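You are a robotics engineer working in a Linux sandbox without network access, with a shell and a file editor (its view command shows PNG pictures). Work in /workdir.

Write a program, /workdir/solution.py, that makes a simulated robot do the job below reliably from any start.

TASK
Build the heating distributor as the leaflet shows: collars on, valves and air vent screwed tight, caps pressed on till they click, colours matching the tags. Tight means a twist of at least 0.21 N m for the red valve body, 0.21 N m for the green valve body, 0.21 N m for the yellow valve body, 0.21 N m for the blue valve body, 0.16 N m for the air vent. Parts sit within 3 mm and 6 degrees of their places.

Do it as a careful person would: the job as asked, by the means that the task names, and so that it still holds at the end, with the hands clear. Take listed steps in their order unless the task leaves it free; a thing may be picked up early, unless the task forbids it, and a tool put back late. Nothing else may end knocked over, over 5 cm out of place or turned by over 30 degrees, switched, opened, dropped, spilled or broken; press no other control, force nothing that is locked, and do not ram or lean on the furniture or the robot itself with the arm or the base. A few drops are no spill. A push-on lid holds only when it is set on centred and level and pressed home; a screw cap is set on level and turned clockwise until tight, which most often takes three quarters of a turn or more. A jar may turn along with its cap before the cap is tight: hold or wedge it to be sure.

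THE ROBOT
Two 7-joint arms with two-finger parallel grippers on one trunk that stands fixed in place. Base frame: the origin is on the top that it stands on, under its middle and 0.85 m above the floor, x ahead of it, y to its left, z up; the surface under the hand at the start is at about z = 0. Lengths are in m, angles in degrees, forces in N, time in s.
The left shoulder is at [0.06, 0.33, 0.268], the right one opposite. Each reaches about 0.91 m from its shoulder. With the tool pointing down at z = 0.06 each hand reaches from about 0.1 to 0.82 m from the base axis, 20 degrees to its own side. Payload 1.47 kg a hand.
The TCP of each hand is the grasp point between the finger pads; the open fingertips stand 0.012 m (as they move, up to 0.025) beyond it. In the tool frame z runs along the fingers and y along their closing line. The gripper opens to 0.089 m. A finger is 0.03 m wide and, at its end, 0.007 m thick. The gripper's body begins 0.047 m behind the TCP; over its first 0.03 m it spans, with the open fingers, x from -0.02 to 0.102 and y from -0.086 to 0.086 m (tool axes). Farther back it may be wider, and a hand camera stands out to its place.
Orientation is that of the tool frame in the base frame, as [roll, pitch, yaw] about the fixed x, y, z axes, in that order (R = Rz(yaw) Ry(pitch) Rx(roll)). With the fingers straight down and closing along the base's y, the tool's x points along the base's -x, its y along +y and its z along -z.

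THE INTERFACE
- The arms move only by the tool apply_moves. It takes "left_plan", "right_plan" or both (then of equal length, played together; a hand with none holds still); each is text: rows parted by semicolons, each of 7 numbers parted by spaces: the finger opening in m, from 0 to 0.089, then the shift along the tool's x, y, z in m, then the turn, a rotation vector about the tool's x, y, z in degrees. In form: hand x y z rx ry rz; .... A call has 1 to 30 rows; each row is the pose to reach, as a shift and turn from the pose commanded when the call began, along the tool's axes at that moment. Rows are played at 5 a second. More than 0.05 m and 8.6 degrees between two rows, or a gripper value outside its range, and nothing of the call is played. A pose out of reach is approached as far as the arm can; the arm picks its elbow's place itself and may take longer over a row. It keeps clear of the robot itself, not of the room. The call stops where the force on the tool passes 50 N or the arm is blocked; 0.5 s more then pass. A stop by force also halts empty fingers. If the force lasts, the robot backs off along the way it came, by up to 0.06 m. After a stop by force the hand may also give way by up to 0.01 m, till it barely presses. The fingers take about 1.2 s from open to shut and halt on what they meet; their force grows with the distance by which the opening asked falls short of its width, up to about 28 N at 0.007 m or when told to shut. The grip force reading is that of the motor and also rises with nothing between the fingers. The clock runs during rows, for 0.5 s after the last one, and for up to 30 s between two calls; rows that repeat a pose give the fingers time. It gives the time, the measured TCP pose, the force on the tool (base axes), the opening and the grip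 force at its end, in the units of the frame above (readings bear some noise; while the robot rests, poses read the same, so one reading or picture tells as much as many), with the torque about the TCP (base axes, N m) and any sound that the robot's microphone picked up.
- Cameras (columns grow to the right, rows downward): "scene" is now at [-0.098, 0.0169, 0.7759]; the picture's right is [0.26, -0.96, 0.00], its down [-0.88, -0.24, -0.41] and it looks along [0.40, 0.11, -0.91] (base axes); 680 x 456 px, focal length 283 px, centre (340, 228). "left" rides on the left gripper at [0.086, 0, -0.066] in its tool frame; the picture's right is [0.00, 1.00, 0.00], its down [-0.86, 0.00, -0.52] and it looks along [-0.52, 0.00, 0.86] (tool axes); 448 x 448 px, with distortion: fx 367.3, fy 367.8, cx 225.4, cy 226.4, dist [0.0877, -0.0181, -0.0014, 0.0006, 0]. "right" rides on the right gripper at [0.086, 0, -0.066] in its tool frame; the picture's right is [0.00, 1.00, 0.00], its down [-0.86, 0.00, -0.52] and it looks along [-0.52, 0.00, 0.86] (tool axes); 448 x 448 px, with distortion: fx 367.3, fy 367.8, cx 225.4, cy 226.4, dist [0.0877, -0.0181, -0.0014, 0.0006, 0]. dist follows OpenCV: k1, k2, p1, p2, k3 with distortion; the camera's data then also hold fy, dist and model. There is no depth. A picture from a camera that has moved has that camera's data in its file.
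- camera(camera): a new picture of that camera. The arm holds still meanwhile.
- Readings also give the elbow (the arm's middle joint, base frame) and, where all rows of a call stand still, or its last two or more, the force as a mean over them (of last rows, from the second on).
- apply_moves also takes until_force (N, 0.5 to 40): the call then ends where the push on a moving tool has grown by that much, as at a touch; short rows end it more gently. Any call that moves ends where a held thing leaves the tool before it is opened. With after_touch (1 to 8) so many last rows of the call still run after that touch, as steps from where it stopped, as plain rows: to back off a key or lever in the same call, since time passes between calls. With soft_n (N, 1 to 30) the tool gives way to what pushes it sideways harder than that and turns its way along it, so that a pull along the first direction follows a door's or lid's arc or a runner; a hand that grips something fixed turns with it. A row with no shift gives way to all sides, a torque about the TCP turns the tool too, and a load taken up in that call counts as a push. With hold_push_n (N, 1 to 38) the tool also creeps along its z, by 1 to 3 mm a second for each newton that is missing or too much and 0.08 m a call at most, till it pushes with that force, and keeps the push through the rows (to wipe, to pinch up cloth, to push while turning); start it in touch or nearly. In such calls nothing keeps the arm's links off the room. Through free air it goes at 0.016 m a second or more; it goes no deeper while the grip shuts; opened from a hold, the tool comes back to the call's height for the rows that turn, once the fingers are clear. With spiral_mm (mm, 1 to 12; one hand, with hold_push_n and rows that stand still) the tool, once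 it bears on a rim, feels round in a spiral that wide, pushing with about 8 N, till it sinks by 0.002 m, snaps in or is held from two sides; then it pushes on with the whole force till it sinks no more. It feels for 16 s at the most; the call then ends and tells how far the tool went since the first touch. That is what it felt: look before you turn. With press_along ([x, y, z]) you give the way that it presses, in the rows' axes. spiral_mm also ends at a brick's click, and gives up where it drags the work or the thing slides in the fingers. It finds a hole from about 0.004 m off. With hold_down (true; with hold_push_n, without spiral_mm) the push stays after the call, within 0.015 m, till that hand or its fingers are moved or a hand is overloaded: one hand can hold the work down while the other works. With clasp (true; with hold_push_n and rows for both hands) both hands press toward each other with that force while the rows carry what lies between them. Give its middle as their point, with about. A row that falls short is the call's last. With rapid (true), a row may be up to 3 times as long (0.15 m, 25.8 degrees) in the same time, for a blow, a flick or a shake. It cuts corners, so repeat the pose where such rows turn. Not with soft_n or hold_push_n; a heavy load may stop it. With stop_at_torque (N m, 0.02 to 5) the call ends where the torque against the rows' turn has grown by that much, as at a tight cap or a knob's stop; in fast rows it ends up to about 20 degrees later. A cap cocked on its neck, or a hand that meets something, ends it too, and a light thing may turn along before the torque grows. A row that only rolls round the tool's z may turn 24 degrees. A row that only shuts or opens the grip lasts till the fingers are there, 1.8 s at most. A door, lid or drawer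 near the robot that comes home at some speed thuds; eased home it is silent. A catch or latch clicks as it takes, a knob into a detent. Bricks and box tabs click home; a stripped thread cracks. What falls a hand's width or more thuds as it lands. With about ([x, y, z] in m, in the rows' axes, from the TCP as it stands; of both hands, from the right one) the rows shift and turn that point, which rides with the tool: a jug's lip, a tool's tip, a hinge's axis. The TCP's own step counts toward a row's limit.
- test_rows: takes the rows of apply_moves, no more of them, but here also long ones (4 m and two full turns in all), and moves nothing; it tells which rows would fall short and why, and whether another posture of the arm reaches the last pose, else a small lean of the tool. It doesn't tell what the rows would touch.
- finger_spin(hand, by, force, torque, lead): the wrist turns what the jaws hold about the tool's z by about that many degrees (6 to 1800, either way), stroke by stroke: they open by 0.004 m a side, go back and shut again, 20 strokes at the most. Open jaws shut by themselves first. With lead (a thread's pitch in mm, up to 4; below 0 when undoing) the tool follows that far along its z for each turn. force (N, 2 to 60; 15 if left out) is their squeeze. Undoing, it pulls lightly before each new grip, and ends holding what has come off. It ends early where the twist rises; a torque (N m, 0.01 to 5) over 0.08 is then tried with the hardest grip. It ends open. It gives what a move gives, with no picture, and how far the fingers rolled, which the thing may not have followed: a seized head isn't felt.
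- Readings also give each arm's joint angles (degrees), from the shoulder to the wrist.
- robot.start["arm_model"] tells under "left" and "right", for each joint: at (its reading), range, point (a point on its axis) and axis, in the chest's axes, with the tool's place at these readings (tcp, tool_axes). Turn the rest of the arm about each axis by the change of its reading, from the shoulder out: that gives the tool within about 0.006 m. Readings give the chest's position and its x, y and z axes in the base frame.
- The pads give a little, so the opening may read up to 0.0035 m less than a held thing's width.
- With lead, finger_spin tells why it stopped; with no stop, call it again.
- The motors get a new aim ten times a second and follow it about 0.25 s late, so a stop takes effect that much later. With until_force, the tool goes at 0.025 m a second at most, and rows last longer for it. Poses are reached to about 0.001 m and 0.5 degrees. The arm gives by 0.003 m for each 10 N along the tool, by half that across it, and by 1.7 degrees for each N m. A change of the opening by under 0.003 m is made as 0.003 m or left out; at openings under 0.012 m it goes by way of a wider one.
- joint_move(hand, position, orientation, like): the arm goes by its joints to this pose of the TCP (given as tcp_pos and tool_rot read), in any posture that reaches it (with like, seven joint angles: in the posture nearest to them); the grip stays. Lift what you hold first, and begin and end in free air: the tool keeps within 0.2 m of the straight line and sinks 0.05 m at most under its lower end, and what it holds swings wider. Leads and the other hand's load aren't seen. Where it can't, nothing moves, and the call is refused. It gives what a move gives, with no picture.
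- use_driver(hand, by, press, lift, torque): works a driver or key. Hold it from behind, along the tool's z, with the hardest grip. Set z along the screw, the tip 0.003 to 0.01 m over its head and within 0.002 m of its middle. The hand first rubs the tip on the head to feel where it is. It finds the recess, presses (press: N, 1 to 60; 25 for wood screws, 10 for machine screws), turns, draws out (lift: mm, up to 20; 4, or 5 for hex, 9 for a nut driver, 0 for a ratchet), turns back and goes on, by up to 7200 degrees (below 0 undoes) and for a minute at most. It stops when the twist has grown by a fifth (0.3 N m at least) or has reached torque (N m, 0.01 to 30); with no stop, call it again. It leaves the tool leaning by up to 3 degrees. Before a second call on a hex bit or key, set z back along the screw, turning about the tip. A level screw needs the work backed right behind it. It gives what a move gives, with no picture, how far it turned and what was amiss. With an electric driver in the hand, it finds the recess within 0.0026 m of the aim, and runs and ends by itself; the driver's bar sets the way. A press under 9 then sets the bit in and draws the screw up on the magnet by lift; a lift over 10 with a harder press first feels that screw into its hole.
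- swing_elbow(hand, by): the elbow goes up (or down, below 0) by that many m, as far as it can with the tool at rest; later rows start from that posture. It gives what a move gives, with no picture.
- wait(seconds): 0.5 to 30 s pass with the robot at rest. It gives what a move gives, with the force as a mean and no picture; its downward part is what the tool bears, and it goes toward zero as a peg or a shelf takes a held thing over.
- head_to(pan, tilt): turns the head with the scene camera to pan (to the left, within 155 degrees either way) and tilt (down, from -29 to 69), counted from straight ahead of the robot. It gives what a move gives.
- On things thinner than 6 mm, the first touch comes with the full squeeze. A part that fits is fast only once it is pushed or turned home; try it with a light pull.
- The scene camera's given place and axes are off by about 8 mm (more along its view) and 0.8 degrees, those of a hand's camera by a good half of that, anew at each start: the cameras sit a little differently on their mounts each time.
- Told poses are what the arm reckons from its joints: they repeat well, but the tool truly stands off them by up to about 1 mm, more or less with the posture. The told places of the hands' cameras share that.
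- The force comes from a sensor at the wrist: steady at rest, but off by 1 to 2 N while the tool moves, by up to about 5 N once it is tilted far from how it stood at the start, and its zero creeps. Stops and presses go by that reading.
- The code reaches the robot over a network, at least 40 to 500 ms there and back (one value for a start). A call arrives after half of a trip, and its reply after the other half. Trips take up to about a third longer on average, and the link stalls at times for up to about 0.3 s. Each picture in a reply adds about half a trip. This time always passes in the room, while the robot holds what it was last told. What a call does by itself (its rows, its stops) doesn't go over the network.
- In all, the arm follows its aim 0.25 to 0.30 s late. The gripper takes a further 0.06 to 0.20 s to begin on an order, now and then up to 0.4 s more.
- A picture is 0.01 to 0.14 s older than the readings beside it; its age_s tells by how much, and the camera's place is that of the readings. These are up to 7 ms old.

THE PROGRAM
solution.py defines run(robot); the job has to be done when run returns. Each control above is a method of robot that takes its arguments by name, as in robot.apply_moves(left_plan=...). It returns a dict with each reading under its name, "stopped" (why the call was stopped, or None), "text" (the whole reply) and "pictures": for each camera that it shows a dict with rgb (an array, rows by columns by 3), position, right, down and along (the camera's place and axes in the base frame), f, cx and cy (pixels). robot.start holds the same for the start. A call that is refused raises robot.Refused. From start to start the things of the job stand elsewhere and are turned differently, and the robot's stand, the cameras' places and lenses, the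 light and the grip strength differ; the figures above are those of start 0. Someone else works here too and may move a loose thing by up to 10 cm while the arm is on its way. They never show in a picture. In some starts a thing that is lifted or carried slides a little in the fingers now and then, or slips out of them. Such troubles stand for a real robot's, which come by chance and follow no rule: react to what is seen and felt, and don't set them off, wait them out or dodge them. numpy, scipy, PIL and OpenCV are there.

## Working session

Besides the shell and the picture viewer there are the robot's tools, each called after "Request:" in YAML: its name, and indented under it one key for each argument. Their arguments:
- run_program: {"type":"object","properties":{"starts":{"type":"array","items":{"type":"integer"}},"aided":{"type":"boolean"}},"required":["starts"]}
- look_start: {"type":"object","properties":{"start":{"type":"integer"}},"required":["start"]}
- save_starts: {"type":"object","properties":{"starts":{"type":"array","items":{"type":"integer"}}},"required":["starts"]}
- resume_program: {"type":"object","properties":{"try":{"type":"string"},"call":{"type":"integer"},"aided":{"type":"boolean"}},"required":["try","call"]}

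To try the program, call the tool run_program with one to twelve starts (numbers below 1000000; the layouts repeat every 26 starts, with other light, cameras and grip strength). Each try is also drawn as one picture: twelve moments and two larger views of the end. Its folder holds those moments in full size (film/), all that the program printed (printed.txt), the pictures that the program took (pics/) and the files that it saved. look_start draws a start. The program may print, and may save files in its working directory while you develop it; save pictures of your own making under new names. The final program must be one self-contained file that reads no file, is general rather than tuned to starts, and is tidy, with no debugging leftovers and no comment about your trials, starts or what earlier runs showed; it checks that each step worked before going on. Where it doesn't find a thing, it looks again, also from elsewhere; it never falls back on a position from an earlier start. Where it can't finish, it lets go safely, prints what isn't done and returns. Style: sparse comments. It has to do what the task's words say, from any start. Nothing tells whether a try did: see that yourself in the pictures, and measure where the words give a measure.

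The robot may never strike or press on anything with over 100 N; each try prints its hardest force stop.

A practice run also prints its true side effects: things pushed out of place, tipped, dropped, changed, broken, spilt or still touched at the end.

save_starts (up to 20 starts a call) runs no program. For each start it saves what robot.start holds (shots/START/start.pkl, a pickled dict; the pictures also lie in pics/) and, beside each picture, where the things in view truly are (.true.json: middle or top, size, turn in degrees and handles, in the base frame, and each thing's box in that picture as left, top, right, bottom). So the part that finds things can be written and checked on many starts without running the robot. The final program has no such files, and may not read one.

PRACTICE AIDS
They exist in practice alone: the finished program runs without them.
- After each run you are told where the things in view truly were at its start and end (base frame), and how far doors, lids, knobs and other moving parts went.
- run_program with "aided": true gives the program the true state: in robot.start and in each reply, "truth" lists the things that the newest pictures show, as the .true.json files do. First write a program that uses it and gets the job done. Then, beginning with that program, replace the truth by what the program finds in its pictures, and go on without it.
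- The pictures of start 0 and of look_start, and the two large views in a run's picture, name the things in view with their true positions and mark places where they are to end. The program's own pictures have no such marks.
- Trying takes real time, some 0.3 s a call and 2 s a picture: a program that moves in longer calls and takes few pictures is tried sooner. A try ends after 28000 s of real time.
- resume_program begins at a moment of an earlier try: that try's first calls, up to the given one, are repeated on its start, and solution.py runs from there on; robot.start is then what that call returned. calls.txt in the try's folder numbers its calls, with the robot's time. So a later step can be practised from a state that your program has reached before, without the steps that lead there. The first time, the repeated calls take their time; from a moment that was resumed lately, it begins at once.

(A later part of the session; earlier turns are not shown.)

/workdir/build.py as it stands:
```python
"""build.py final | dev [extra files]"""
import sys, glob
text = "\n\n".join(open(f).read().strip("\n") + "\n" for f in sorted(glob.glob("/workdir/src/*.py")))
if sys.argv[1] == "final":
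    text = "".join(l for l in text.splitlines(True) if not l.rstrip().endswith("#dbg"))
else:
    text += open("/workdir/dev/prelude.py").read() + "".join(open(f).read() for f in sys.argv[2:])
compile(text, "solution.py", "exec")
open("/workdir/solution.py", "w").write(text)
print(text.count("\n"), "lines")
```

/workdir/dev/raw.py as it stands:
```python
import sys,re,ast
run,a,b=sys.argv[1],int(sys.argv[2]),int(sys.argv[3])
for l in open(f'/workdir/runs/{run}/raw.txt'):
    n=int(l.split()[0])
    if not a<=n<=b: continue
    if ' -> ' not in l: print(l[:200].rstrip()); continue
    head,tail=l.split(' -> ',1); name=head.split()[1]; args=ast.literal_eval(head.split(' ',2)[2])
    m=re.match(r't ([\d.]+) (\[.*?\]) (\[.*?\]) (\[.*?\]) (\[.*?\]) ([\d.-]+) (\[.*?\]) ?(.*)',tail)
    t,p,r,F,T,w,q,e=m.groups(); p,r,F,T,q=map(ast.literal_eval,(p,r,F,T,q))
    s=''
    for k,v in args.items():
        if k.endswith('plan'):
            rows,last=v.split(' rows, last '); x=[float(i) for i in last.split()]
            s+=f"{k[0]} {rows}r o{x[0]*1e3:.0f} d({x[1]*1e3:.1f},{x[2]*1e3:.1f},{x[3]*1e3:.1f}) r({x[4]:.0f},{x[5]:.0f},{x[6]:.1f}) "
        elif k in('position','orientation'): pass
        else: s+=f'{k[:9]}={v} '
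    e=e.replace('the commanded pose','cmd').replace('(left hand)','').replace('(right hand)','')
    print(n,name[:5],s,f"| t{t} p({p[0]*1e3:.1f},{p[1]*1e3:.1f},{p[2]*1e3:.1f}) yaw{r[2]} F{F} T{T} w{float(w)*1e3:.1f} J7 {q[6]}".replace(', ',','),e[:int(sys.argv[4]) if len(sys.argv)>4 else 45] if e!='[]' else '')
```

```bash
cd /workdir; cat src/g_bench.py src/c_move.py
```

```text
# ---------------------------------------------------------------- what is known of the bench

# Keep-out zones of the workplace: the things along the back, the wall, the camera's pole and the shelves overhead.
ROOM = [box((0.48, -2, 0), (1, 2, 0.27)), box((0.6, -2, 0), (1, 2, 1)), cylinder(0.06, 0, 0.85, Pose((-0.02, 0, 0))),
        box((0, 0.3, 0.69), (1, 2, 1)), box((0.38, -2, 0.87), (1, 2, 1))]
# Low things stand before these in places only: from which x on, and how high.
FRINGE = ((0.425, 0.035), (0.42, 0.072), (0.442, 0.108))
LEAFLET_Z, CLEAR_Z, HOVER_Z, CARRY_Z = 0.275, 0.138, 0.175, 0.195
EMPTY, SET_ON, DONE = range(3)


class Seat:
    """A place on the bar, with the heights of the part's foot: entering, set on and home."""

    def __init__(self, kind, x, entry, start, home):
        self.kind, self.x, self.entry, self.start, self.home = kind, x, entry, start, home
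        self.state, self.z, self.misses = EMPTY, start, 0

    @property
    def pose(self):
        return Pose((self.x, 0, self.z))


def leaflet_seats(tags):
    return [*(Seat(COLLAR, x, STUD_Z, BOSS_Z, BOSS_Z) for x in STUD_X),
            *(Seat(VALVES[tag], x, STUD_Z, 0.082, 0.076) for x, tag in zip(STUD_X, tags)),
            Seat(VENT, VENT_X, VENT_STUD_Z, 0.072, 0.0653),
            *(Seat(CAPS[tag], x, 0.123, 0.113, 0.1105) for x, tag in zip(STUD_X, tags))]


def read_tags(bar, views):
    """The tags' colours from the inlet on, and the lead of that reading over the next best."""
    patch = np.array([(x, y, 0) for x in np.linspace(-0.016, 0.016, 9) for y in np.linspace(-0.009, 0.009, 7)])
    votes, weights = np.zeros((4, 4)), np.full(4, 0.1)
    for view, (i, x) in product(views, enumerate(STUD_X)):
        tag = bar @ tag_pose(x)
        facing, uv = unit(view.pose.p - tag.p) @ tag.axis, view.project(tag(patch))
        if facing > 0.3 and view.shows(uv).all():
            votes[i] += [facing * sample(view.paints[colour], uv).mean() for colour in COLOURS]
            weights[i] += facing
    ranked = sorted((sum(votes[i, c] / weights[i] for i, c in enumerate(order)), order)
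                    for order in permutations(range(4)))
    return [COLOURS[c] for c in ranked[-1][1]], ranked[-1][0] - ranked[-2][0]


class Bench:
    def __init__(self):
        self.bar, self.tags = None, COLOURS
        self.trays, self.parts, self.seats, self.cluttered = [], [], [], []

    @property
    def shape(self):
        """The bar with what is on it; the flats of what is screwed on may face anywhere."""
        prisms = bar_prisms(self.tags)
        for seat in self.seats:
            if seat.state != EMPTY:
                prisms += seat.kind.prisms(seat.pose)
        return Shape(prisms)

    @property
    def leaflet(self):
        """The leaflet leans back beyond the tray on the right."""
        edge = min(tray(TRAY.points)[:, 1].min() for tray in self.trays) - 0.008
        return box((0, edge - 0.47, 0), (0.2, edge, 0.36), Pose((0.15, 0, 0), turn(Y, 36)))

    @property
    def aloft(self):
        """What the arms keep clear of on their way."""
        if not self.trays:
            return ROOM + [box((0.14, -2, 0), (1, 2, LEAFLET_Z))]
        return ROOM + [self.leaflet, box((0, -2, 0), (1, 2, CLEAR_Z))]

    def solids(self, *without, fringe=FRINGE):
        solids = ROOM + [self.leaflet] + [box((x, -2, 0), (1, 2, z)) for x, z in fringe]
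        solids += [box(low - (0.001, 0.001, 0), high + (0.001, 0.001, 0), tray)
                   for tray in self.trays for low, high in tray_rims()]
        solids += [box((-0.115, -0.031, 0.028), (0.1, 0.049, 0.053), self.bar),
                   box((-0.156, -0.023, 0.019), (0.156, 0.023, 0.053), self.bar),
                   box((-0.156, -0.018, 0.02), (0.156, 0.018, BOSS_Z), self.bar)]
        solids += [box((x - 0.011, -y, 0), (x + 0.011, y, z), self.bar)
                   for x in FEET_X for y, z in ((0.065, 0.003), (0.021, 0.03))]
        solids += [cylinder(0.009, BOSS_Z, STUD_Z, self.bar @ Pose((x, 0, 0)))
                   for x in (*STUD_X, VENT_X) if x not in without]
        mounted = [Part(s.kind, self.bar @ s.pose) for s in self.seats if s.state != EMPTY and s.x not in without]
        return solids + [solid for part in self.parts + mounted if part not in without for solid in part.solids()]

    def around(self, part, least):
        """What to keep clear of at a loose part. The fringe begins behind it; if need be, the hand feels its way in."""
        behind = part.balls(0)[:, 0].max() + part.kind.width / 2
        fringe, play = (FRINGE, 0.004) if least > 0 else (FRINGE[:1], 0.02)
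        return self.solids(part, fringe=[(max(x, behind + play), z) for x, z in fringe])

    def floor(self, point):
        return TRAY_FLOOR if any((np.abs(tray.inverse(point)[:2]) < TRAY_HALF).all() for tray in self.trays) else 0.0

    def wanted(self, kind):
        return sum(seat.kind is kind and seat.state == EMPTY for seat in self.seats)

    def missing(self, kind):
        return max(self.wanted(kind) - sum(part.kind is kind and part.merit > 0.05 for part in self.parts), 0)

    def follow_bar(self, view):
        """Brings the bar's place up to date; tells whether it was found about where it stood."""
        shape, fits = self.shape, []
        for shift in (0, -0.058, 0.058):
            pose = fit_flat(shape, [view], self.bar @ Pose((shift, 0, 0)), (9, 6, 4, 2.5, 1.5, 1))
            fits.append((agreement(shape, view, pose) - 0.04 * bool(shift), pose))
        quality, pose = max(fits, key=lambda entry: entry[0])
        print("   bar", np.round([f[0] for f in fits], 2), "moved", (1000 * self.bar.inverse(pose.p)[:2]).round(1), file=LOG)  #dbg
        if quality > 0.45:
            self.bar = pose
        return quality > 0.45

    def inspect(self, view, seat):
        """The seat's state as this view shows it."""
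        kind, shape, fits = seat.kind, seat.kind.shape, []
        if kind is COLLAR:
            shape = Shape(shape.prisms, shape.solid + [rod("brass", 0.018, 0, 0.022)])
        spread = (0.0005, 0.0005, 0.003, 15 if kind.pitch else 0.1)
        for roll in (0, 30) if kind.pitch else (0,):
            def place(x):
                return self.bar @ Pose((seat.x + x[0], x[1], seat.z + x[2]), turn(Z, roll + x[3]))

            x = fit(shape, [view], lambda x: [view.pose.inverse @ place(x)], spread, (6, 4, 2.5, 1.5, 1))
            fits.append((agreement(shape, view, place(x)), seat.z + x[2] - seat.home))
        quality, height = max(fits)
        # The boss under a collar has a collar's outline, so there the paint decides.
        facing = bearing(self.bar.inverse(view.pose.p) - seat.pose.p)
        wall = [(seat.pose @ Pose(R=turn(Z, facing + a)))((0.015, 0, z))
                for a in range(-50, 51, 20) for z in (0.003, 0.005, 0.007)]
        black = sample(view.paints["black"], view.project(self.bar(wall))).mean()
        there = black > 0.22 if kind is COLLAR else quality > 0.48
        print("   inspect", kind.name, "edge", round(quality, 2), "paint", round(sample(view.paints["black"], view.project(self.bar(wall))).mean(), 2), "dz", round(height * 1e3, 1), file=LOG)  #dbg
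        return EMPTY if not there else SET_ON if height > 0.003 else DONE

    def follow_trays(self, views):
        """Only views that between them show a tray's whole rim are used, as shadows mislead otherwise."""
        for i, tray in enumerate(self.trays):
            shown = [view.shows(view.project(tray(TRAY.points))) for view in views]
            if np.any(shown, 0).mean() > 0.85:
                near = [view for view, rim in zip(views, shown) if rim.mean() > 0.3]
                pose = fit_flat(TRAY, near, tray, (4, 2.5, 1.5, 1), (0.004, 0.004, 1))
                found = [(np.mean([agreement(TRAY, view, pose) for view in near]), pose)]
                for quality, pose in found if found[0][0] > 0.5 else find_trays(near):
                    if quality > 0.5 and flat_distance(pose.p, tray.p) < 0.12:
                        self.trays[i] = pose
                        break

    def note(self, view):
        """Brings the loose parts up to date, and returns those that this view shows."""
        kinds = list(dict.fromkeys(seat.kind for seat in self.seats if seat.state == EMPTY))
        covered = [self.bar(prism.corners) for prism in self.shape.solid if prism.corners[:, 2].max() > 0.005]
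        seen = [part for part in find_parts(view, kinds, self.floor, covered, self.parts)
                if clearance(part.balls(0)[None], [self.leaflet])[0] > 0]
        for part in seen:
            part.merit += 0.5 * (0.4 - np.linalg.norm(part.middle - view.pose.p)) - 0.15 * (not view.mount.measured)
        for part in self.parts:
            in_view = view.shows(view.project(part.middle + 0.03 * vec(X, -X, Y, -Y))).all()
            if in_view and not any(part.overlaps(s) and s.kind is part.kind for s in seen):
                part.merit -= 0.3
        for part in seen:
            rivals = [old for old in self.parts if old.overlaps(part)]
            for old in rivals:
                if old.kind is part.kind:
                    part.failed, part.handled, part.snags = old.failed, old.handled, old.snags
            if all(old.merit < part.merit + 0.2 for old in rivals):
                self.parts = [old for old in self.parts if old not in rivals] + [part]
        kept = []
        for part in sorted(self.parts, key=lambda part: -part.merit):
            if part.merit > (-0.2 if sum(k.kind is part.kind for k in kept) < self.wanted(part.kind) else 0.2):
                kept.append(part)
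        self.parts = kept
        return seen

    def forget(self, part):
        self.parts = [old for old in self.parts if not old.overlaps(part)]

    def remoteness(self, spot):
        """A toll for setting a part down towards the borders of the work area."""
        low, high = sorted(tray.p[1] for tray in self.trays)
        return 400 * (max(abs(spot[0] - 0.27) - 0.03, 0) + max(low - spot[1], spot[1] - high, 0))

    def free_spots(self):
        ends = [tray(TRAY.points)[:, 1] for tray in self.trays]
        xs, ys = np.arange(0.17, 0.37, 0.025), np.arange(np.min(ends), np.max(ends), 0.025)
        grid = vec(*product(xs, ys, [0.01], [0.034]))
        clutter = [cylinder(0.035, 0, 0.05, Pose(spot)) for spot in self.cluttered]
        gap = clearance(grid[:, None], self.solids() + clutter)
        return [(vec(x, y, self.floor(vec(x, y, 0))), g) for (x, y, _, _), g in zip(grid, gap) if g > 0]


# ---------------------------------------------------------------- grasps

Grasp = namedtuple("Grasp", "pose width toll flips opening room", defaults=(None, None))


def pinch(point, lowest, width, heading, tilt, lean=0, shift=0):
    """The tool's pose with its pads on the point, shifted along their edge, and their lowest corner at this height."""
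    R = tool_axes(heading, tilt, lean)
    point = point + shift * R[:, 0]
    depth = (point[2] - lowest - 0.015 * abs(R[2, 0]) - (width / 2 + 0.012) * abs(R[2, 1])) / -R[2, 2]
    return Pose(point + R[:, 2] * (depth - fingertip(width)), R)


def bite(pose, part):
    """How far the fingertips' edge reaches under the axis of a lying part, where that is at its full girth."""
    kind = part.kind
    edge = pose(np.outer(np.linspace(-0.015, 0.015, 31), X) + fingertip(kind.girth) * Z)
    shoulder = max(z1 for _, width, _, z1, *taper in kind.pieces if width >= kind.girth and not taper)
    return (part.middle[2] - edge[part.pose.inverse(edge)[:, 2] < shoulder, 2]).max(initial=0)


def grasps(part):
    """The ways to take a part, each with a toll for what makes it second best."""
    kind, axis, middle = part.kind, part.pose.axis, part.middle
    if abs(axis[2]) > 0.7:
        foot = middle - kind.height / 2 * Z
        point, lowest = foot + (kind.hold + min(0.008, kind.height / 2)) * Z, foot[2] + kind.hold
        styles = [(0, 0, 0), (12, 0, 30), (-12, 0, 30)]
        styles += [(0, shift, 2500 * abs(shift)) for shift in (-0.008, -0.004, 0.004, 0.008)]
        styles += [] if kind is COLLAR else [(24, 0, 40), (-24, 0, 40)]
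        styles += [(30, 0.008, 150), (45, 0.009, 170)]
        for heading, (tilt, shift, toll) in product(range(0, 360, 10), styles):
            toll += 100 * (axis[2] < 0 or bool(toll and kind.pitch))
            yield Grasp(pinch(point, lowest, kind.girth, heading, tilt, 0, shift), kind.girth, toll, False)
        for heading in range(0, 360, 10) if axis[2] < 0 else ():
            yield Grasp(pinch(middle, foot[2] + 0.002, kind.girth, heading, -35), kind.girth, 0, True)
        # A collar that is hemmed in is taken by its wall, with a finger's corner in the bore.
        for heading, side in product(range(0, 360, 15), (-1, 1)) if kind is COLLAR else ():
            R = tool_axes(heading, 40)
            yield Grasp(Pose(foot + 0.0035 * Z - R @ (-0.0143, side * 0.0116, fingertip(0)), R), 0.007, 130, False)
        return
    floor = middle[2] - kind.width / 2
    slants = [(0, 0), (15, 0), (-15, 0), (0, 14), (0, -14), *product((8, -8), (12, -12))]
    slants += [(30, 0), (45, 0), (0, 26), (0, -26), (25, 20), (25, -20)]
    for lowest, shift in product((0.002, 0.0095), (0, -0.006, 0.006, 0.012)):
        along = 0.47 * kind.height + shift
        point, toll = part.pose(along * Z), 1500 * abs(shift) + 3000 * (lowest - 0.002)
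        width = 0.0323 if kind.sort == "valve" else kind.girth
        for tilt in (-35, -29, -23):
            pose = pinch(point, floor + lowest, width, bearing(-axis), tilt)
            depth = bite(pose, part)
            # Once the part is tipped up, the hand has to stay off the table.
            if 470 * along - tilt > 39 and depth > 0.0005:
                yield Grasp(pose, width, toll + 35 + tilt + 12000 * max(0.003 - depth, 0), True)
        for way, (tilt, lean) in product((axis, -axis), slants if lowest < 0.005 else slants[:1]):
            pose = pinch(point, floor + lowest, width, bearing(way), tilt, lean)
            if tilt < 20 or bite(pose, part) > 0.002:
                yield Grasp(pose, width, toll + 110 + abs(tilt) + 3 * abs(lean) + 50 * (tilt > 20), False)
    for lowest, side, tilt in product((0.002, 0.0095), (-90, 90), (0, 25, 45)):
        by_ends = pinch(middle, floor + lowest, kind.height, bearing(axis) + side, tilt, 0, tilt / 7000)
        if tilt < 20 or lowest < 0.005:
            yield Grasp(by_ends, kind.height, 170 + 3000 * lowest + tilt, False)


def next_grasp(part, heading):
    """The grasp that brings a part on: from straight above if it stands, else one that can tip it up."""
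    kind, axis, middle = part.kind, part.pose.axis, part.middle
    if axis[2] > 0.7:
        return pinch(middle, middle[2] - kind.height / 2 + kind.hold, kind.girth, heading, 0)
    if axis[2] < -0.7:
        return pinch(middle, middle[2] - kind.height / 2 + 0.002, kind.girth, heading, -35)
    return pinch(middle, middle[2] - kind.width / 2 + 0.002, kind.girth, bearing(-axis), -29 if kind.pitch else -35)


def approaches(poses, middles, aloft):
< truncated lines 267-274 >
...much room, each with the best opening to come in with."""
    options = [grasp for grasp in grasps(part) if like is None or turn_between(grasp.pose, like) < 35]
    found = []
    for width in {grasp.width for grasp in options}:
        alike = [grasp for grasp in options if grasp.width == width]
        ends = [grasp.pose for grasp in alike]
        entries = [pose + -back * pose.axis for pose in ends for back in (0, 0.012, 0.03, 0.07, 0.12)]
        plays = vec(0.002, 0.0035, 0.005, 0.007)
        room = vec(*(hand_room(entries, width + 2 * play, solids).reshape(len(alike), -1).min(1) for play in plays))
        room = np.minimum(room, hand_room(ends, width, solids))
        for grasp, gaps in zip(alike, room.T):
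            best = np.argmax(np.minimum(gaps, plays) + 0.01 * plays)
            margin = min(gaps[best], plays[best])
            if margin > least:
                toll = grasp.toll + 4000 * (0.007 - margin) + 20000 * max(0.003 - margin, 0)
                toll += 45 * sum(abs(grasp.pose.R[:, 1] @ failed.R[:, 1]) > 0.94 for failed in part.failed)
                found.append(grasp._replace(toll=toll, opening=width + 2 * plays[best], room=margin))
    return sorted(found, key=lambda grasp: grasp.toll)
Way = namedtuple("Way", "cost index pose posture")


class Arm:
    """One arm: its readings, its clearances and its moves."""

    WEIGHTS = vec(1, 1, 1, 0.8, 0.6, 0.6, 0.25)

    def __init__(self, link, side):
        self.link, self.side = link, side
        self.chain = Chain(link.robot.start["arm_model"][side], np.array(link.reading["chest position"]))
        self.opening, self.mount = OPEN, Mount()
        self.held = self.other = None
        self.gripped = 0
        self.random = np.random.default_rng(0)
        self.parked = np.concatenate(self.chain.balls(np.r_[PARKED, 0][None], BODY_BALLS), 1)

    def read(self, name):
        return np.array(self.link.reading[f"{self.side}_{name}"], float)

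    @property
    def pose(self):
        return Pose(self.read("tcp_pos"), Rotation.from_euler("xyz", self.read("tool_rot"), degrees=True).as_matrix())

    @property
    def q(self):
        q, there = self.chain.solve(self.pose, [self.read("joint angles")], 4)
        return q[0] if there[0] else self.read("joint angles")

    @property
    def balls(self):
        return np.concatenate(self.chain.balls(self.read("joint angles")[None], BODY_BALLS), 1)

    @property
    def load(self):
        return self.held.balls(0.016) if self.held else np.zeros((0, 4))

    @property
    def width(self):
        return float(self.read("opening"))

    @property
    def holds_upright(self):
        return (self.pose @ self.held.pose).axis[2] > 0.9

    @property
    def lost_hold(self):
        return self.held is not None and self.width < 0.5 * self.gripped

    @property
    def weight(self):
        return -self.read("contact_force")[2]

    @property
    def twist(self):
        """The torque against a clockwise turn, seen from above."""
        return self.read("ft_torque")[2]

    def gaps(self, q, solids, hand=True, later=False):
        """Room to spare in each posture: to each solid, the table, the arm itself and the other arm (later, parked)."""
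        tool = np.vstack([hand_balls(self.width), self.load])
        links = self.chain.balls(q, np.vstack([BODY_BALLS, tool[::4]]))
        arm = np.concatenate(links[1:6], 1)
        gaps = [clearances(arm, solids) - 0.012, (arm[..., 2] - arm[..., 3]).min(1) - 0.025,
                ball_gap(np.concatenate(links[4:], 1), np.concatenate(links[:2], 1)) - 0.008,
                ball_gap(np.concatenate([arm, links[6]], 1), self.other.parked if later else self.other.balls) - 0.022]
        if hand:
            gaps.append(clearances(self.chain.balls(q, tool)[6], solids))
        return np.vstack(gaps)

    def awkwardness(self, q):
        slack = np.minimum(q - self.chain.limits[:, 0], self.chain.limits[:, 1] - q)
        return (2 * np.maximum(18 - slack, 0).sum(1) + 2 * np.maximum(20 - q[:, 5], 0)
                + np.maximum(np.abs(q[:, [1, 2, 4]]) - (70, 70, 80), 0).sum(1))

    def tracks(self, paths):
        """Runs of postures through these short paths of poses, and the path that each belongs to."""
        tries = int(np.clip(400 // len(paths), 5, 20))
        index = np.repeat(np.arange(len(paths)), tries)
        swivel = self.random.uniform(-75, 75, len(index))
        q = vec(0, -35, 0, 120, 0, 85, 0) + np.outer(swivel, (1, 0, -0.8, 0, -0.5, 0, 0))
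        q += self.random.normal(size=q.shape) * (10, 20, 10, 10, 15, 10, 80)
        q[:, 0] += vec(*(bearing(path[0].p - self.chain.shoulder) for path in paths))[index] * self.chain.axes[0, 2]
        q[::tries], track = self.q, []
        for poses in zip(*paths):
            aim = Pose(vec(*(pose.p for pose in poses))[index], vec(*(pose.R for pose in poses))[index])
            solved, there = self.chain.solve(aim, q)
            if track:
                there &= np.abs(solved - q).max(1) < 70
            track, index, q = [t[there] for t in track + [solved]], index[there], solved[there]
            if not len(q):
                break
        return track, index

    def strain(self, paths, solids):
        """What each path would cost at a later time; infinite where the arm can't run through it."""
        costs = np.full(len(paths), np.inf)
        track, index = self.tracks(paths) if paths else ([], [])
        if len(index):
            gap = np.min([self.gaps(q, solids, hand=False, later=True) for q in track], (0, 1))
            cost = np.max([self.awkwardness(q) for q in track], 0) + 2500 * np.maximum(0.025 - gap, 0)
            np.minimum.at(costs, index[gap > 0], cost[gap > 0])
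        return costs

    def ways(self, paths, solids, aloft, tolls=0):
        """Clear ways to run through one of these paths, cheapest first.

        The first pose of a path has to be clear of aloft, the others of solids."""
        track, index = self.tracks(paths) if paths else ([], [])
        if not len(index):
            return []
        cost = (np.linalg.norm((track[0] - self.q) * self.WEIGHTS, axis=1) * 0.3
                + np.broadcast_to(tolls, len(paths))[index] + np.max([self.awkwardness(q) for q in track], 0))
        ways = []
        for rows in np.array_split(np.argsort(cost), len(cost) // 60 + 1):
            gap = np.min([self.gaps(q[rows], solids, hand=False) for q in track], (0, 1))
            free = (gap > 0) & (self.gaps(track[0][rows], aloft) > 0).all(0)
            ways += [Way(cost[i] + 2500 * max(0.025 - g, 0), index[i], paths[index[i]][0], track[0][i])
                     for i, g in zip(rows[free], gap[free])]
            if len(ways) >= 25:
                break
        return sorted(ways, key=lambda way: way.cost)

    def can_follow(self, path, solids):
        """Whether straight moves lead from here through these poses, with the arm clear."""
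        q = self.q[None]
        for pose in path:
            before, (q, there) = q, self.chain.solve(pose, q)
            if not there[0] or np.abs(q - before).max() > 70 or self.gaps(q, solids, hand=False).min() < -0.006:
                return False
        return True

    def raised(self, q, rise):
        pose = self.chain.pose(q)
        higher, there = self.chain.solve(pose + rise * Z, [q])
        return higher[0] if there[0] else q

    def route(self, goal, solids, effort):
        """Postures to pass on the way; nothing is neared more than it is at either end."""
        start = self.q
        least = np.minimum(self.gaps(vec(start, goal), solids).min(1) - 0.002, 0.006 if effort else 0.012)
        least[:len(solids)] = np.minimum(least[:len(solids)], 0.012 - 0.0001 * effort)

        def passable(*stops):
            legs = (np.linspace(a, b, int(np.abs((b - a) * self.WEIGHTS).max() / 2.5) + 3)
                    for a, b in zip(stops, stops[1:]))
            return all((self.gaps(leg, solids).min(1) > least).all() for leg in legs)

        if passable(start, goal):
            return [goal]
        heights, trees = [self.chain.pose(q).p[2] for q in (start, goal)], ([[start]], [[goal]])
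        for level in np.minimum(max(heights) + vec(0, 0.04, 0.09, 0.16), 0.36):
            up, over = (self.raised(q, level - z) for q, z in zip((start, goal), heights))
            if passable(start, up) and passable(over, goal):
                if passable(up, over):
                    return [up, over, goal]
                trees[0].append([start, up])
                trees[1].append([goal, over])
        # Random steps grow from both ends until two of them can be joined.
        for count in range(effort):
            grown, facing = trees[count % 2], trees[1 - count % 2]
            path = grown[self.random.integers(len(grown))]
            steps = path[-1] + (facing[0][0] - path[-1]) * self.random.uniform(-0.1, 0.5, (12, 1))
            steps += self.random.normal(size=(12, 7)) * 14
            steps = np.clip(steps, self.chain.limits[:, 0] + 10, self.chain.limits[:, 1] - 10)
            step = steps[np.argmax(self.gaps(steps, solids).T.clip(max=0.03).sum(1))]
            if passable(path[-1], step):
                grown.append(path + [step])
                other = min(facing, key=lambda other: np.linalg.norm((other[-1] - step) * self.WEIGHTS))
                if passable(step, other[-1]):
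                    return (grown[-1] + other[::-1])[::-1 if count % 2 else 1][1:]
        return None

    def travel(self, ways, solids):
        """Goes to the start of the first way that can be got to, and returns that way."""
        for effort, way in product((0, 40, 200), ways[:3] + ways[3:24:4]):
            route = self.route(way.posture, solids, effort)
            if route is None:
                continue
            here, stops = self.q, []
            for q in route:
                pieces = int(np.ceil((np.abs((q - here) * self.WEIGHTS).max() - 0.5) / 60))
                stops += list(np.linspace(here, q, pieces + 1)[1:])
                here = q
            try:
                for i, q in enumerate(stops):
                    self.swing(way.pose if i == len(stops) - 1 else self.chain.pose(q), q)
                return way
            except Refusal:
                continue
        raise Trouble(f"no clear way for the {self.side} arm")

    def swing(self, pose, posture):
        if self.link.call("joint_move", hand=self.side, position=pose.p.tolist(), like=posture.tolist(),
                          orientation=Rotation.from_matrix(pose.R).as_euler("xyz", degrees=True).tolist())["stopped"]:
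            raise Trouble(f"the {self.side} arm was stopped on its way")

    def play(self, rows, **options):
        """Rows of opening, shift and turn; tells whether the call ended early."""
        plan = ";".join(" ".join(f"{v:.5f}" for v in row) for row in rows)
        self.opening = rows[-1][0]
        return bool(self.link.call("apply_moves", **{f"{self.side}_plan": plan}, **options)["stopped"])

    def slide(self, pose, step=0.02, opening=None, **options):
        """A straight move of the tool; tells whether it was stopped."""
        offset = self.pose.inverse @ pose
        spin = rotvec(offset.R)
        count = int(np.clip(np.ceil(max(np.linalg.norm(offset.p) / step, np.linalg.norm(spin) / 7)), 1, 30))
        opening = self.opening if opening is None else opening
        return self.play([np.r_[opening, offset.p * k, spin * k] for k in np.arange(1, count + 1) / count], **options)

    def is_at(self, pose, within, degrees):
        here = self.pose
        return np.linalg.norm(pose.p - here.p) < within and turn_between(here, pose) < degrees

    def settle(self, pose, opening=None, within=0.0008):
        for attempt in range(3):
            if self.is_at(pose, within, 0.7) and (attempt or opening is None):
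                return
            if self.slide(pose + 0.35 * bool(attempt) * (self.pose.p - pose.p), 0.015, opening):
                raise Trouble(f"the {self.side} hand met something")
        if not self.is_at(pose, 0.003, 3):
            raise Trouble(f"the {self.side} hand fell short")

    def feel(self, point, slow, force, along=-Z):
        """Lines up with the point and moves towards it, slowly over the last stretch; tells whether it touched."""
        pose = self.pose
        length = max((point - pose.p) @ along, 0.002)
        slow = min(slow, length)
        left = np.r_[np.linspace(length, slow, int(np.ceil((length - slow) / 0.03)) + 1)[1:],
                     np.linspace(slow, 0, int(np.clip(np.ceil(slow / 0.002), 1, 22)) + 1)[1:]]
        shifts = pose.inverse(point - np.outer(left, along))
        return self.play([np.r_[self.opening, shift, 0, 0, 0] for shift in shifts], until_force=force)

    def rise(self, z):
        pose = self.pose
        if pose.p[2] < z - 0.002 and self.slide(pose + (z - pose.p[2]) * Z, 0.025):
            raise Trouble(f"the {self.side} hand was stopped as it rose")

    def arc(self, solids, opening):
        """How far the hand can roll back and ahead from where it is."""
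        rolls = np.arange(-330, 331, 10)
        q = self.q + np.outer(rolls * np.sign(self.chain.axes[6] @ self.chain.tool.axis), np.eye(7)[6])
        *links, hand = self.chain.balls(q, hand_balls(opening))
        body = hand[:, -len(BODY_BALLS):]
        gap = np.min([clearance(hand, solids), ball_gap(body, np.concatenate(links[:2], 1)),
                      ball_gap(body, self.other.balls) - 0.008], 0)
        barred = (np.abs(q[:, 6]) > self.chain.limits[6, 1] - 12) | (gap < min(0.001, gap[rolls == 0][0] - 0.001))
        return rolls[barred & (rolls < 0)].max(initial=-340) + 10, rolls[barred & (rolls > 0)].min(initial=340) - 10

    def roll(self, degrees, step=23, **options):
        angles = np.linspace(0, degrees, int(np.ceil(abs(degrees) / step)) + 1)[1:]
        return len(angles) > 0 and self.play([(self.opening, 0, 0, 0, 0, 0, angle) for angle in angles], **options)

    def grip(self, opening):
        self.play([np.r_[opening, np.zeros(6)]])

    def look(self):
        view = View(self.link.call("camera", camera=self.side)["pictures"][self.side], self.mount)
        view.block(moved_balls(self.pose, finger_balls(self.width)))
        if not self.held:
            view.block(np.vstack([self.other.balls[0], self.chain.links[0]]))
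        return view


class Link:
    """Calls the robot and keeps its latest readings and what it heard."""

    def __init__(self, robot):
        self.robot, self.reading, self.heard = robot, robot.start, ""

    def call(self, name, **arguments):
        try:
            reply = getattr(self.robot, name)(**arguments)
        except self.robot.Refused as refusal:
            raise Refusal(f"{name} was refused: {refusal}") from None
        if "left_tcp_pos" in reply:
            self.reading = reply
        self.heard += " ".join(line for line in reply["text"].splitlines() if line.startswith("heard"))
        return reply
```

```bash
cd /workdir; export OMP_NUM_THREADS=1 OPENBLAS_NUM_THREADS=1; python3 dev/raw.py 035_start803106 183 203 200 | cut -c1-330;  python3 dev/raw.py 035_start35887 126 133 200 | cut -c1-330
```

```text
183 apply l 1r o46 d(-0.5,-0.5,0.1) r(-0,-0,0.1)  | t462.6 p(302.7,194.1,164.5) yaw91.0 F[-0.3,0.1,0.6] T[-0.06,-0.1,0.07] w45.9 J7 154.9 
184 apply l 18r o46 d(1.6,-0.6,184.7) r(0,0,0.0) until_for=5  | t472.3 p(299.7,325.0,35.3) yaw91.0 F[-0.1,0.0,0.7] T[-0.05,-0.09,0.08] w45.9 J7 159.1 
185 apply l 1r o0 d(0.0,0.0,0.0) r(0,0,0.0)  | t473.9 p(299.7,324.8,35.3) yaw91.0 F[-0.1,0.0,1.2] T[-0.08,-0.06,0.1] w32.4 J7 159.1 
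186 apply l 2r o0 d(-0.0,0.0,-12.0) r(0,0,0.0)  | t475.2 p(299.9,316.5,43.4) yaw91.0 F[-0.2,0.2,-0.4] T[-0.06,-0.09,0.07] w32.4 J7 158.7 
187 apply l 4r o0 d(0.0,0.0,-65.3) r(0,0,0.0)  | t476.6 p(301.6,270.5,90.1) yaw91.1 F[-0.1,0.4,0.8] T[-0.1,-0.08,0.09] w0.0 J7 156.9 ['stopped in row 4 : the held thing left the tool; cmd is now the measured one']
188 apply l 1r o12 d(0.0,0.0,0.0) r(0,0,0.0)  | t478.0 p(301.5,270.5,89.9) yaw91.0 F[-0.3,0.1,0.5] T[-0.04,-0.1,0.06] w11.9 J7 156.8 
189 apply l 5r o12 d(73.7,0.1,-75.0) r(0,0,0.0)  | t479.8 p(300.9,271.0,195.3) yaw91.0 F[0.0,0.1,0.3] T[-0.04,-0.07,0.09] w11.9 J7 152.3 
190 joint hand=left  | t481.3 p(301.0,270.8,234.9) yaw91.0 F[-0.1,0.1,0.4] T[-0.03,-0.08,0.07] w11.9 J7 148.9 
191 joint hand=left  | t483.0 p(286.7,261.9,234.6) yaw147.4 F[-0.5,0.6,-0.3] T[-0.1,-0.09,-0.02] w11.9 J7 160.5 
192 joint hand=left  | t484.6 p(286.2,261.1,174.3) yaw147.3 F[-0.1,0.5,-0.3] T[-0.1,-0.02,-0.03] w11.9 J7 155.6 
193 camer camera=left  | t484.6 p(286.2,261.1,174.3) yaw147.3 F[-0.1,0.5,-0.3] T[-0.1,-0.02,-0.03] w11.9 J7 155.6 
194 apply l 1r o46 d(-2.0,-1.8,11.2) r(0,0,1.1)  | t489.9 p(284.1,254.7,165.1) yaw146.1 F[-0.3,0.7,-0.3] T[-0.11,-0.05,-0.01] w45.9 J7 154.6 
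195 apply l 16r o46 d(-0.2,-0.2,140.8) r(0,0,0.0) until_for=5  | t497.8 p(250.1,203.2,38.6) yaw146.1 F[-0.1,0.5,-0.4] T[-0.11,-0.03,-0.03] w45.9 J7 144.1 
196 apply l 1r o0 d(0.0,0.0,0.0) r(0,0,0.0)  | t499.4 p(250.1,203.1,38.6) yaw146.1 F[-0.3,0.5,-0.3] T[-0.12,-0.05,-0.02] w28.1 J7 144.1 
197 apply l 3r o0 d(-0.0,0.0,-12.0) r(0,0,0.0)  | t500.9 p(253.4,207.3,49.2) yaw146.1 F[-0.4,0.5,-1.3] T[-0.09,-0.06,-0.02] w28.1 J7 146.4 
198 apply l 3r o0 d(0.0,0.0,-45.4) r(0,0,0.0)  | t502.3 p(263.8,224.2,90.2) yaw146.1 F[-0.5,0.5,-1.4] T[-0.11,-0.06,-0.01] w28.1 J7 152.2 
199 apply l 5r o0 d(0.0,-45.8,-94.3) r(0,0,0.0)  | t504.1 p(264.2,224.5,195.3) yaw146.1 F[-0.2,0.6,-1.3] T[-0.11,-0.04,-0.02] w28.1 J7 162.7 
200 joint hand=left  | t507.0 p(320.4,417.9,204.6) yaw106.1 F[0.0,0.1,-0.8] T[-0.03,-0.01,-0.02] w28.1 J7 116.7 
201 apply l 6r o0 d(-0.1,-0.4,141.3) r(0,0,0.0) until_for=6  | t513.4 p(319.5,417.7,73.5) yaw106.1 F[-0.7,0.1,0.3] T[-0.04,-0.01,-0.02] w28.1 J7 118.4 ["stopped in row 5 : the force on the tool changed by as much as was asked; cmd now lies on the row's line, as far along as the tool got"]
202 apply l 5r o0 d(0.2,-0.2,-121.5) r(0,0,0.0)  | t515.2 p(319.2,418.1,195.6) yaw106.1 F[-0.1,0.3,-1.0] T[-0.04,-0.04,-0.02] w28.1 J7 116.7 
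203 joint hand=left  | t517.5 p(319.8,318.1,204.8) yaw106.1 F[-0.1,0.3,-0.9] T[-0.04,-0.02,-0.02] w28.1 J7 127.4 
126 apply l 1r o46 d(0.6,-0.0,12.1) r(0,-0,-0.3)  | t312.7 p(242.4,472.1,164.8) yaw-99.4 F[-0.2,-0.2,0.2] T[0.04,-0.01,0.02] w44.7 J7 -140.4 
127 apply l 16r o46 d(-0.1,1.4,143.4) r(0,0,0.0) until_for=5  | t320.6 p(286.2,411.2,43.0) yaw-99.4 F[0.0,0.0,0.1] T[0.01,0.0,0.01] w44.7 J7 -147.4 
128 apply l 1r o0 d(0.0,0.0,0.0) r(0,0,0.0)  | t322.1 p(286.3,411.1,43.0) yaw-99.4 F[0.1,0.0,0.2] T[0.01,-0.02,0.01] w26.8 J7 -147.5 
129 apply l 2r o0 d(-0.0,0.0,-12.0) r(0,0,0.0)  | t323.3 p(281.8,416.4,53.0) yaw-99.5 F[-0.3,-0.2,0.0] T[0.04,0.0,0.01] w26.5 J7 -146.2 
130 apply l 3r o0 d(-0.0,-0.0,-43.7) r(0,0,0.0)  | t324.2 p(273.9,427.6,74.0) yaw-99.4 F[-0.1,-0.3,-0.2] T[0.02,-0.02,0.02] w0.0 J7 -143.8 ['stopped in row 2 : the held thing left the tool; cmd is now the measured one']
131 apply l 1r o12 d(0.0,0.0,0.0) r(0,0,0.0)  | t325.5 p(274.0,427.6,74.0) yaw-99.4 F[-0.1,-0.1,-0.1] T[0.01,-0.03,0.01] w12.0 J7 -143.9 
132 apply l 5r o12 d(40.4,-35.1,-85.6) r(0,0,0.0)  | t327.2 p(273.1,427.6,175.2) yaw-99.3 F[-0.1,-0.1,-0.3] T[0.0,-0.03,0.01] w12.0 J7 -130.9 
133 joint hand=left  | t329.7 p(299.3,418.7,175.1) yaw-60.1 F[0.0,-0.5,0.0] T[0.07,-0.01,0.0] w12.0 J7 -99.0 
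```

```bash
cd /workdir; sed -n 225,285p src/h_job.py; sed -n 262,278p src/g_bench.py; python3 build.py final; awk 'length>120{print FILENAME": "FNR": "length}' solution.py; grep -n "LOG\|dbg\|CALLS" solution.py; python3 -m pyflakes solution.py 2>&1 | head
```

```text
        closing = arm.pose.R[:, 1]
        tool = Pose(R=aligning(closing, closing * vec(1, 1, 0)) @ turn(closing, tip) @ arm.pose.R)
        axis = (tool @ held.pose).axis
        lying = abs(axis[2]) < 0.7
        tool = Pose(R=aligning(axis, unit(axis * vec(1, 1, 0)) if lying else np.sign(axis[2]) * Z) @ tool.R)
        tool = tool + ((kind.width if lying else kind.height) / 2 * Z - tool(held.middle))
        options = [(Pose(spot, turn(Z, yaw)) @ tool, gap)
                   for spot, gap in bench.free_spots() for yaw in range(0, 360, 20)]
        options = [options[i] for i in arm.random.permutation(len(options))[:900]]
        ends, gaps = [end for end, _ in options], vec(*(gap for _, gap in options))
        then = [next_grasp(Part(kind, end @ held.pose), arm.random.uniform(0, 360)) for end in ends]
        room = hand_room(ends, arm.width + 0.014, solids)
        if taker:
            room = np.minimum(room, hand_room(then, kind.girth + 0.012, solids))
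        good = np.flatnonzero(room > 0.003)[:300]
        tolls = 4000 * np.maximum(0.012 - room[good], 0) + 2000 * np.maximum(0.02 - gaps[good], 0)
        tolls += vec(*(bench.remoteness(ends[i](held.middle)) for i in good))
        if taker:
            paths = approaches([then[i] for i in good], [ends[i](held.middle) for i in good], bench.aloft)
            tolls += taker.strain(paths, solids)
        ends, tolls = [ends[i] for i in good[np.isfinite(tolls)]], tolls[np.isfinite(tolls)]
        paths = [[end + (CARRY_Z + 0.01 - end.p[2]) * Z, end + 0.08 * Z, end] for end in ends]
        return arm.ways(paths, solids, bench.aloft, tolls), ends

    def put_down(self, arm, flip, user):
        """Sets the held part down for the user, tipped up by a quarter turn if flip."""
        bench, held = self.bench, arm.held
        for tip, taker in product((90, 0) if flip else (0,), (user, user.other, None)):
            ways, ends = self.placings(arm, tip, taker)
            if ways:
                break
        way = arm.travel(ways, bench.aloft)
        end = ends[way.index]
        print("   put", tip, taker and taker.side, "at", end(held.middle).round(3), "tool z", end.axis.round(2), "cost", round(way.cost), file=LOG)  #dbg
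        self.check_hold(arm)
        arm.settle(way.pose, within=0.002)
        if not arm.feel(end.p + 0.02 * Z, 0, 6):
            arm.settle(end + 0.02 * Z, within=0.002)
            arm.feel(end.p - 0.005 * Z, 0.025, 4)
        self.check_hold(arm)
        print("      down", round(1e3 * (arm.pose.p[2] - end.p[2]), 1), file=LOG)  #dbg
        if arm.pose.p[2] > end.p[2] + 0.012:
            bench.cluttered.append(end(held.middle) * vec(1, 1, 0))
            raise Trouble(f"something is in the way of the {held.kind.name}")
        placed = Part(held.kind, arm.pose @ held.pose, 0.3)
        placed.handled = held.handled
        arm.grip(arm.width + 0.014)
        arm.held = None
        bench.parts.append(placed)
        self.withdraw(arm)

    def check_hold(self, arm):
        if arm.lost_hold:
            raise Trouble(f"the {arm.held.kind.name} slipped out of the fingers")

    # ------------------------------------------------------------ mounting

    def mount(self, arm, seats):
        """Sets the held part on the first of the seats that it can be brought to."""
        bench, kind = self.bench, arm.held.kind
        seat = min(seats, key=lambda seat: (seat.misses, seat.x))
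        return pinch(middle, middle[2] - kind.height / 2 + 0.002, kind.girth, heading, -35)
    return pinch(middle, middle[2] - kind.width / 2 + 0.002, kind.girth, bearing(-axis), -29 if kind.pitch else -35)


def approaches(poses, middles, aloft):
    """The paths to these grasps; where the camera comes in low, they begin straight above the part if there is room."""
    above = [Pose((*middle[:2], HOVER_Z), tool_axes(heading_of(pose))) for pose, middle in zip(poses, middles)]
    return [[hover if room > 0.002 and pose.R[2, 0] < -0.1 else backed(pose, HOVER_Z), backed(pose, HOVER_Z), pose]
            for pose, hover, room in zip(poses, above, hand_room(above, 0.045, aloft) if poses else ())]


def clear_grasps(part, solids, least, like=None):
    """The grasps that leave the hand this much room, each with the best opening to come in with."""
    options = [grasp for grasp in grasps(part) if like is None or turn_between(grasp.pose, like) < 35]
    found = []
    for width in {grasp.width for grasp in options}:
        alike = [grasp for grasp in options if grasp.width == width]
2067 lines
solution.py: 694: 123
python3.13: No module named pyflakes
```

```bash
cd /workdir; cat src/a_geom.py src/d_shape.py | head -280
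```

```text
"""Builds the heating distributor: collars, valve bodies, air vent, caps."""
from collections import namedtuple
from functools import cached_property
from itertools import permutations, product

import cv2
import numpy as np
from scipy.spatial.transform import Rotation

# ---------------------------------------------------------------- geometry

X, Y, Z = np.eye(3)
DOWN = np.diag([-1.0, 1.0, -1.0])


def vec(*values):
    return np.array(values, float)


def unit(v):
    return v / (np.linalg.norm(v, axis=-1, keepdims=True) + 1e-12)


def turn(axis, degrees):
    return Rotation.from_rotvec(np.multiply(axis, degrees), degrees=True).as_matrix()


def rotvec(R):
    return Rotation.from_matrix(R).as_rotvec(degrees=True)


def bearing(v):
    return np.degrees(np.arctan2(v[1], v[0]))


def wrap(angle, period=360):
    return (angle + period / 2) % period - period / 2


def angle_between(a, b):
    return np.degrees(np.arccos(np.clip(unit(a) @ unit(b), -1, 1)))


def aligning(a, b):
    """The least turn that takes one direction to the other."""
    return turn(unit(np.cross(a, b)), angle_between(a, b))


def flat_distance(a, b):
    return np.hypot(a[0] - b[0], a[1] - b[1])


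class Pose:
    def __init__(self, p=(0, 0, 0), R=np.eye(3)):
        self.p, self.R = np.array(p, float), np.array(R, float)

    def __matmul__(self, other):
        return Pose(self.p + self.R @ other.p, self.R @ other.R)

    def __call__(self, points):
        return np.asarray(points) @ self.R.T + self.p

    def __add__(self, shift):
        return Pose(self.p + shift, self.R)

    @property
    def inverse(self):
        return Pose(-self.p @ self.R, self.R.T)

    @property
    def axis(self):
        return self.R[:, 2]


def turn_between(a, b):
    return np.degrees(np.arccos(np.clip(((a.R * b.R).sum() - 1) / 2, -1, 1)))


def tool_axes(heading, tilt=0.0, lean=0.0):
    """Fingers down, the camera looking towards heading; a positive tilt raises the camera, a lean one finger."""
    return turn(Z, heading) @ turn(X, lean) @ turn(Y, tilt) @ DOWN


def heading_of(tool):
    return bearing(tool.R[:, 1]) - 90


# A box or, if round, a cylinder about its z.
Solid = namedtuple("Solid", "pose half round")


def box(low, high, frame=Pose()):
    low, high = vec(*low), vec(*high)
    return Solid(frame @ Pose((low + high) / 2), (high - low) / 2, False)


def cylinder(radius, z0, z1, frame):
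    return Solid(frame @ Pose((0, 0, (z0 + z1) / 2)), vec(radius, radius, (z1 - z0) / 2), True)


def clearances(balls, solids):
    """The gap between each solid and each set of balls (sets, balls, x y z radius)."""
    gaps = np.full((len(solids), len(balls)), 0.05)
    low, high = (balls[..., :3] - balls[..., 3:]).min(1), (balls[..., :3] + balls[..., 3:]).max(1)
    for gap, solid in zip(gaps, solids):
        reach = np.abs(solid.pose.R) @ solid.half + 0.03
        sets = np.flatnonzero(((low < solid.pose.p + reach) & (high > solid.pose.p - reach)).all(1))
        if not len(sets):
            continue
        which, near = np.nonzero((np.abs(balls[sets, :, :3] - solid.pose.p) < reach + balls[sets, :, 3:]).all(2))
        which, near = sets[which], balls[sets[which], near]
        d = np.abs((near[:, :3] - solid.pose.p) @ solid.pose.R)
        if solid.round:
            d = np.c_[np.hypot(d[:, 0], d[:, 1]) - solid.half[0], d[:, 2] - solid.half[2]]
        else:
            d = d - solid.half
        distance = np.linalg.norm(np.maximum(d, 0), axis=1) + np.minimum(d.max(1), 0)
        np.minimum.at(gap, which, distance - near[:, 3])
    return gaps


def clearance(balls, solids):
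    return clearances(balls, solids).min(0)


def ball_gap(a, b):
    d = np.linalg.norm(a[:, :, None, :3] - b[:, None, :, :3], axis=-1)
    return (d - a[:, :, None, 3] - b[:, None, :, 3]).min((1, 2))


def moved_balls(pose, balls):
    return np.c_[pose(balls[:, :3]), balls[:, 3]]


# ---------------------------------------------------------------- shapes

COLOURS = ("red", "green", "yellow", "blue")
STUD_X = (-0.095, -0.037, 0.021, 0.079)
VENT_X = 0.131
FEET_X = (-0.0655, 0.1065)
TUBE_Z, BOSS_Z, STUD_Z, VENT_STUD_Z = 0.042, 0.066, 0.088, 0.08


class Prism:
    """A convex piece between two rings of corners, with points along its edges."""

    def __init__(self, paint, lower, upper, smooth=False):
        self.paint, self.corners = paint, np.vstack([lower, upper])
        after = lambda ring: np.roll(ring, -1, 0)
        sides = unit(np.cross(after(lower) - lower, upper - lower))
        top = unit(np.cross(lower[1] - lower[0], lower[2] - lower[1]))
        self.normals = np.vstack([sides, top, -top])
        self.levels = (self.normals * np.vstack([lower, upper[0], lower[0]])).sum(1)
        lid = np.tile(top, (len(lower), 1))
        a, b = np.vstack([lower, upper, lower]), np.vstack([after(lower), after(upper), upper])
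        faces = np.stack([np.vstack([sides] * 3), np.vstack([-lid, lid, np.roll(sides, 1, 0)])], 1)
        length = np.linalg.norm(b - a, axis=1)
        counts = np.ceil(length / max(0.0025, length.max() / 60)).astype(int)
        edge = np.repeat(np.arange(len(a)), counts)
        share = np.concatenate([(np.arange(n) + 0.5) / n for n in counts])
        self.points = a[edge] + share[:, None] * (b - a)[edge]
        self.steps, self.faces = ((b - a) / counts[:, None])[edge], faces[edge]
        self.soft = smooth & (edge >= 2 * len(lower))

    def hides(self, points, eye):
        room = self.levels - 0.0003 - points @ self.normals.T
        rate = (eye - points) @ self.normals.T
        t = room / np.where(np.abs(rate) < 1e-9, 1e-9, rate)
        return np.where(rate <= -1e-9, t, 0).max(1).clip(0) < np.where(rate > -1e-9, t, 1).min(1)


def rod(paint, width, z0, z1, frame=Pose(), sides=0, top=None):
    """Round, or with flat sides this far apart, one of them facing x."""
    count = sides or 24
    angles = (np.arange(count) + 0.5) * 2 * np.pi / count
    scale = 0.5 / np.cos(np.pi / count) ** (1 if sides else 0.67)
    rings = [frame(np.c_[w * scale * np.cos(angles), w * scale * np.sin(angles), np.full(count, z)])
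             for w, z in ((width, z0), (top or width, z1))]
    return Prism(paint, *rings, smooth=not sides)


def slab(paint, low, high, frame=Pose()):
    ring = [(low[0], low[1]), (high[0], low[1]), (high[0], high[1]), (low[0], high[1])]
    return Prism(paint, *(frame([(*xy, z) for xy in ring]) for z in (low[2], high[2])))


class Shape:
    """The prisms whose edges show and, where they differ, those that hide what lies behind."""

    def __init__(self, prisms, solid=None):
        self.prisms, self.solid = prisms, solid or prisms
        edges = [np.concatenate([getattr(p, name) for p in prisms]) for name in ("points", "steps", "faces", "soft")]
        # A seam where two pieces run into each other doesn't show.
        _, which, counts = np.unique(edges[0].round(6), axis=0, return_inverse=True, return_counts=True)
        self.points, self.steps, self.faces, self.soft = (values[counts[which.ravel()] == 1] for values in edges)

    def outline(self, eye):
        """Points on the edges that show from the eye, and the stretch of edge each stands for."""
        front = np.einsum("nij,nj->ni", self.faces, eye - self.points) > 0
        shown = np.flatnonzero(front.any(1) & ~(self.soft & front.all(1)))
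        for prism in self.solid:
            shown = shown[~prism.hides(self.points[shown], eye)]
        return self.points[shown], self.steps[shown]


def ring(paint, width, bore, height):
    inner = rod(paint, bore, 0, height)
    inner.faces = inner.faces * (-1, -1, 1)
    pieces = []
    for angle in range(0, 360, 30):
        foot = np.array([turn(Z, angle + a)[:, 0] * w / 2
                         for a, w in ((-17, width), (17, width), (17, bore), (-17, bore))])
        pieces.append(Prism(paint, 1.02 * foot, 1.02 * foot + height * Z))
    return Shape([rod(paint, width, 0, height), inner], pieces)


def tag_pose(x):
    return Pose((x, -0.0235, 0.0408), turn(X, 62))


def bar_prisms(tags):
    along = Pose((0, 0, TUBE_Z), turn(Y, 90))
    prisms = [rod("brass", 0.0352, -0.122, 0.146, along), rod("brass", 0.039, -0.14, -0.122, along, 6),
              rod("brass", 0.0275, -0.155, -0.14, along), rod("brass", 0.037, 0.146, 0.155, along, 6)]
    for x, tag in zip(STUD_X, tags):
        up, out = Pose((x, 0, 0)), Pose((x, 0, TUBE_Z), turn(X, -90))
        prisms += [rod("brass", 0.031, TUBE_Z, BOSS_Z, up), rod("brass", 0.0182, BOSS_Z, STUD_Z, up, top=0.0166),
                   rod("brass", 0.0196, 0.012, 0.03, out, 6), rod("brass", 0.0134, 0.03, 0.0483, out),
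                   slab(tag, (-0.0188, -0.012, -0.001), (0.0188, 0.012, 0), tag_pose(x))]
    up = Pose((VENT_X, 0, 0))
    prisms += [rod("brass", 0.022, TUBE_Z, 0.0653, up), rod("brass", 0.0105, 0.0653, VENT_STUD_Z, up)]
    for x in FEET_X:
        prisms += [rod("steel", 0.0385, x - 0.007, x + 0.007, along),
                   slab("steel", (x - 0.0105, -0.0645, 0), (x + 0.0105, 0.0645, 0.003))]
    return prisms


class Kind:
    """A sort of part. Its frame lies in the middle of its foot, with z along its axis.

    A piece is paint, width, from and to which height, and maybe its number of flats and its width at the top.
    The fingers take the part from the height hold upwards, where it is girth wide."""

    def __init__(self, sort, colour, pieces, hold, girth, pitch=0, tight=0, shape=None, mouth=0):
        self.sort, self.colour, self.pieces = sort, colour, pieces
        self.hold, self.girth, self.pitch, self.tight = hold, girth, pitch, tight
        self.name = f"{colour} {sort}" if colour else sort
        self.height, self.width = max(piece[3] for piece in pieces), max(piece[1] for piece in pieces)
        self.shape = shape or Shape(self.prisms(Pose()))
        self.tip = Shape(self.shape.prisms[-2 if colour else -1:], self.shape.solid)
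        self.mouth = Shape([rod(colour, mouth, -0.0001, 0)], self.shape.solid) if mouth else None
        self.end_for_end = Pose((0, 0, self.height), turn(Y, 180))

    def prisms(self, frame):
        return [rod(paint, width, z0, z1, frame, *more) for paint, width, z0, z1, *more in self.pieces]


COLLAR = Kind("collar", None, [("black", 0.0305, 0, 0.01)], 0.0015, 0.031, shape=ring("black", 0.0303, 0.0202, 0.0098))
VENT = Kind("air vent", None, [("steel", 0.024, 0, 0.017, 6), ("black", 0.0128, -0.0001, 0), ("steel", 0.03, 0.017, 0.046),
                               ("steel", 0.03, 0.046, 0.0495, 0, 0.022), ("black", 0.0085, 0.0495, 0.056)],
            hold=0.026, girth=0.03, pitch=0.002, tight=0.16)
VALVES = {c: Kind("valve", c, [("brass", 0.0277, 0, 0.0167, 6), (c, 0.027, 0.0167, 0.0333),
                               (c, 0.027, 0.0333, 0.0346, 0, 0.0245), ("brass", 0.0118, 0.0346, 0.046),
                               ("brass", 0.0118, 0.046, 0.047, 0, 0.0091)],
                  hold=0.02, girth=0.027, pitch=0.002, tight=0.21) for c in COLOURS}
CAPS = {c: Kind("cap", c, [(c, 0.0303, 0, 0.0233), (c, 0.0303, 0.0233, 0.025, 0, 0.0265)],
                hold=0.0095, girth=0.0297, mouth=0.0126) for c in COLOURS}
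```

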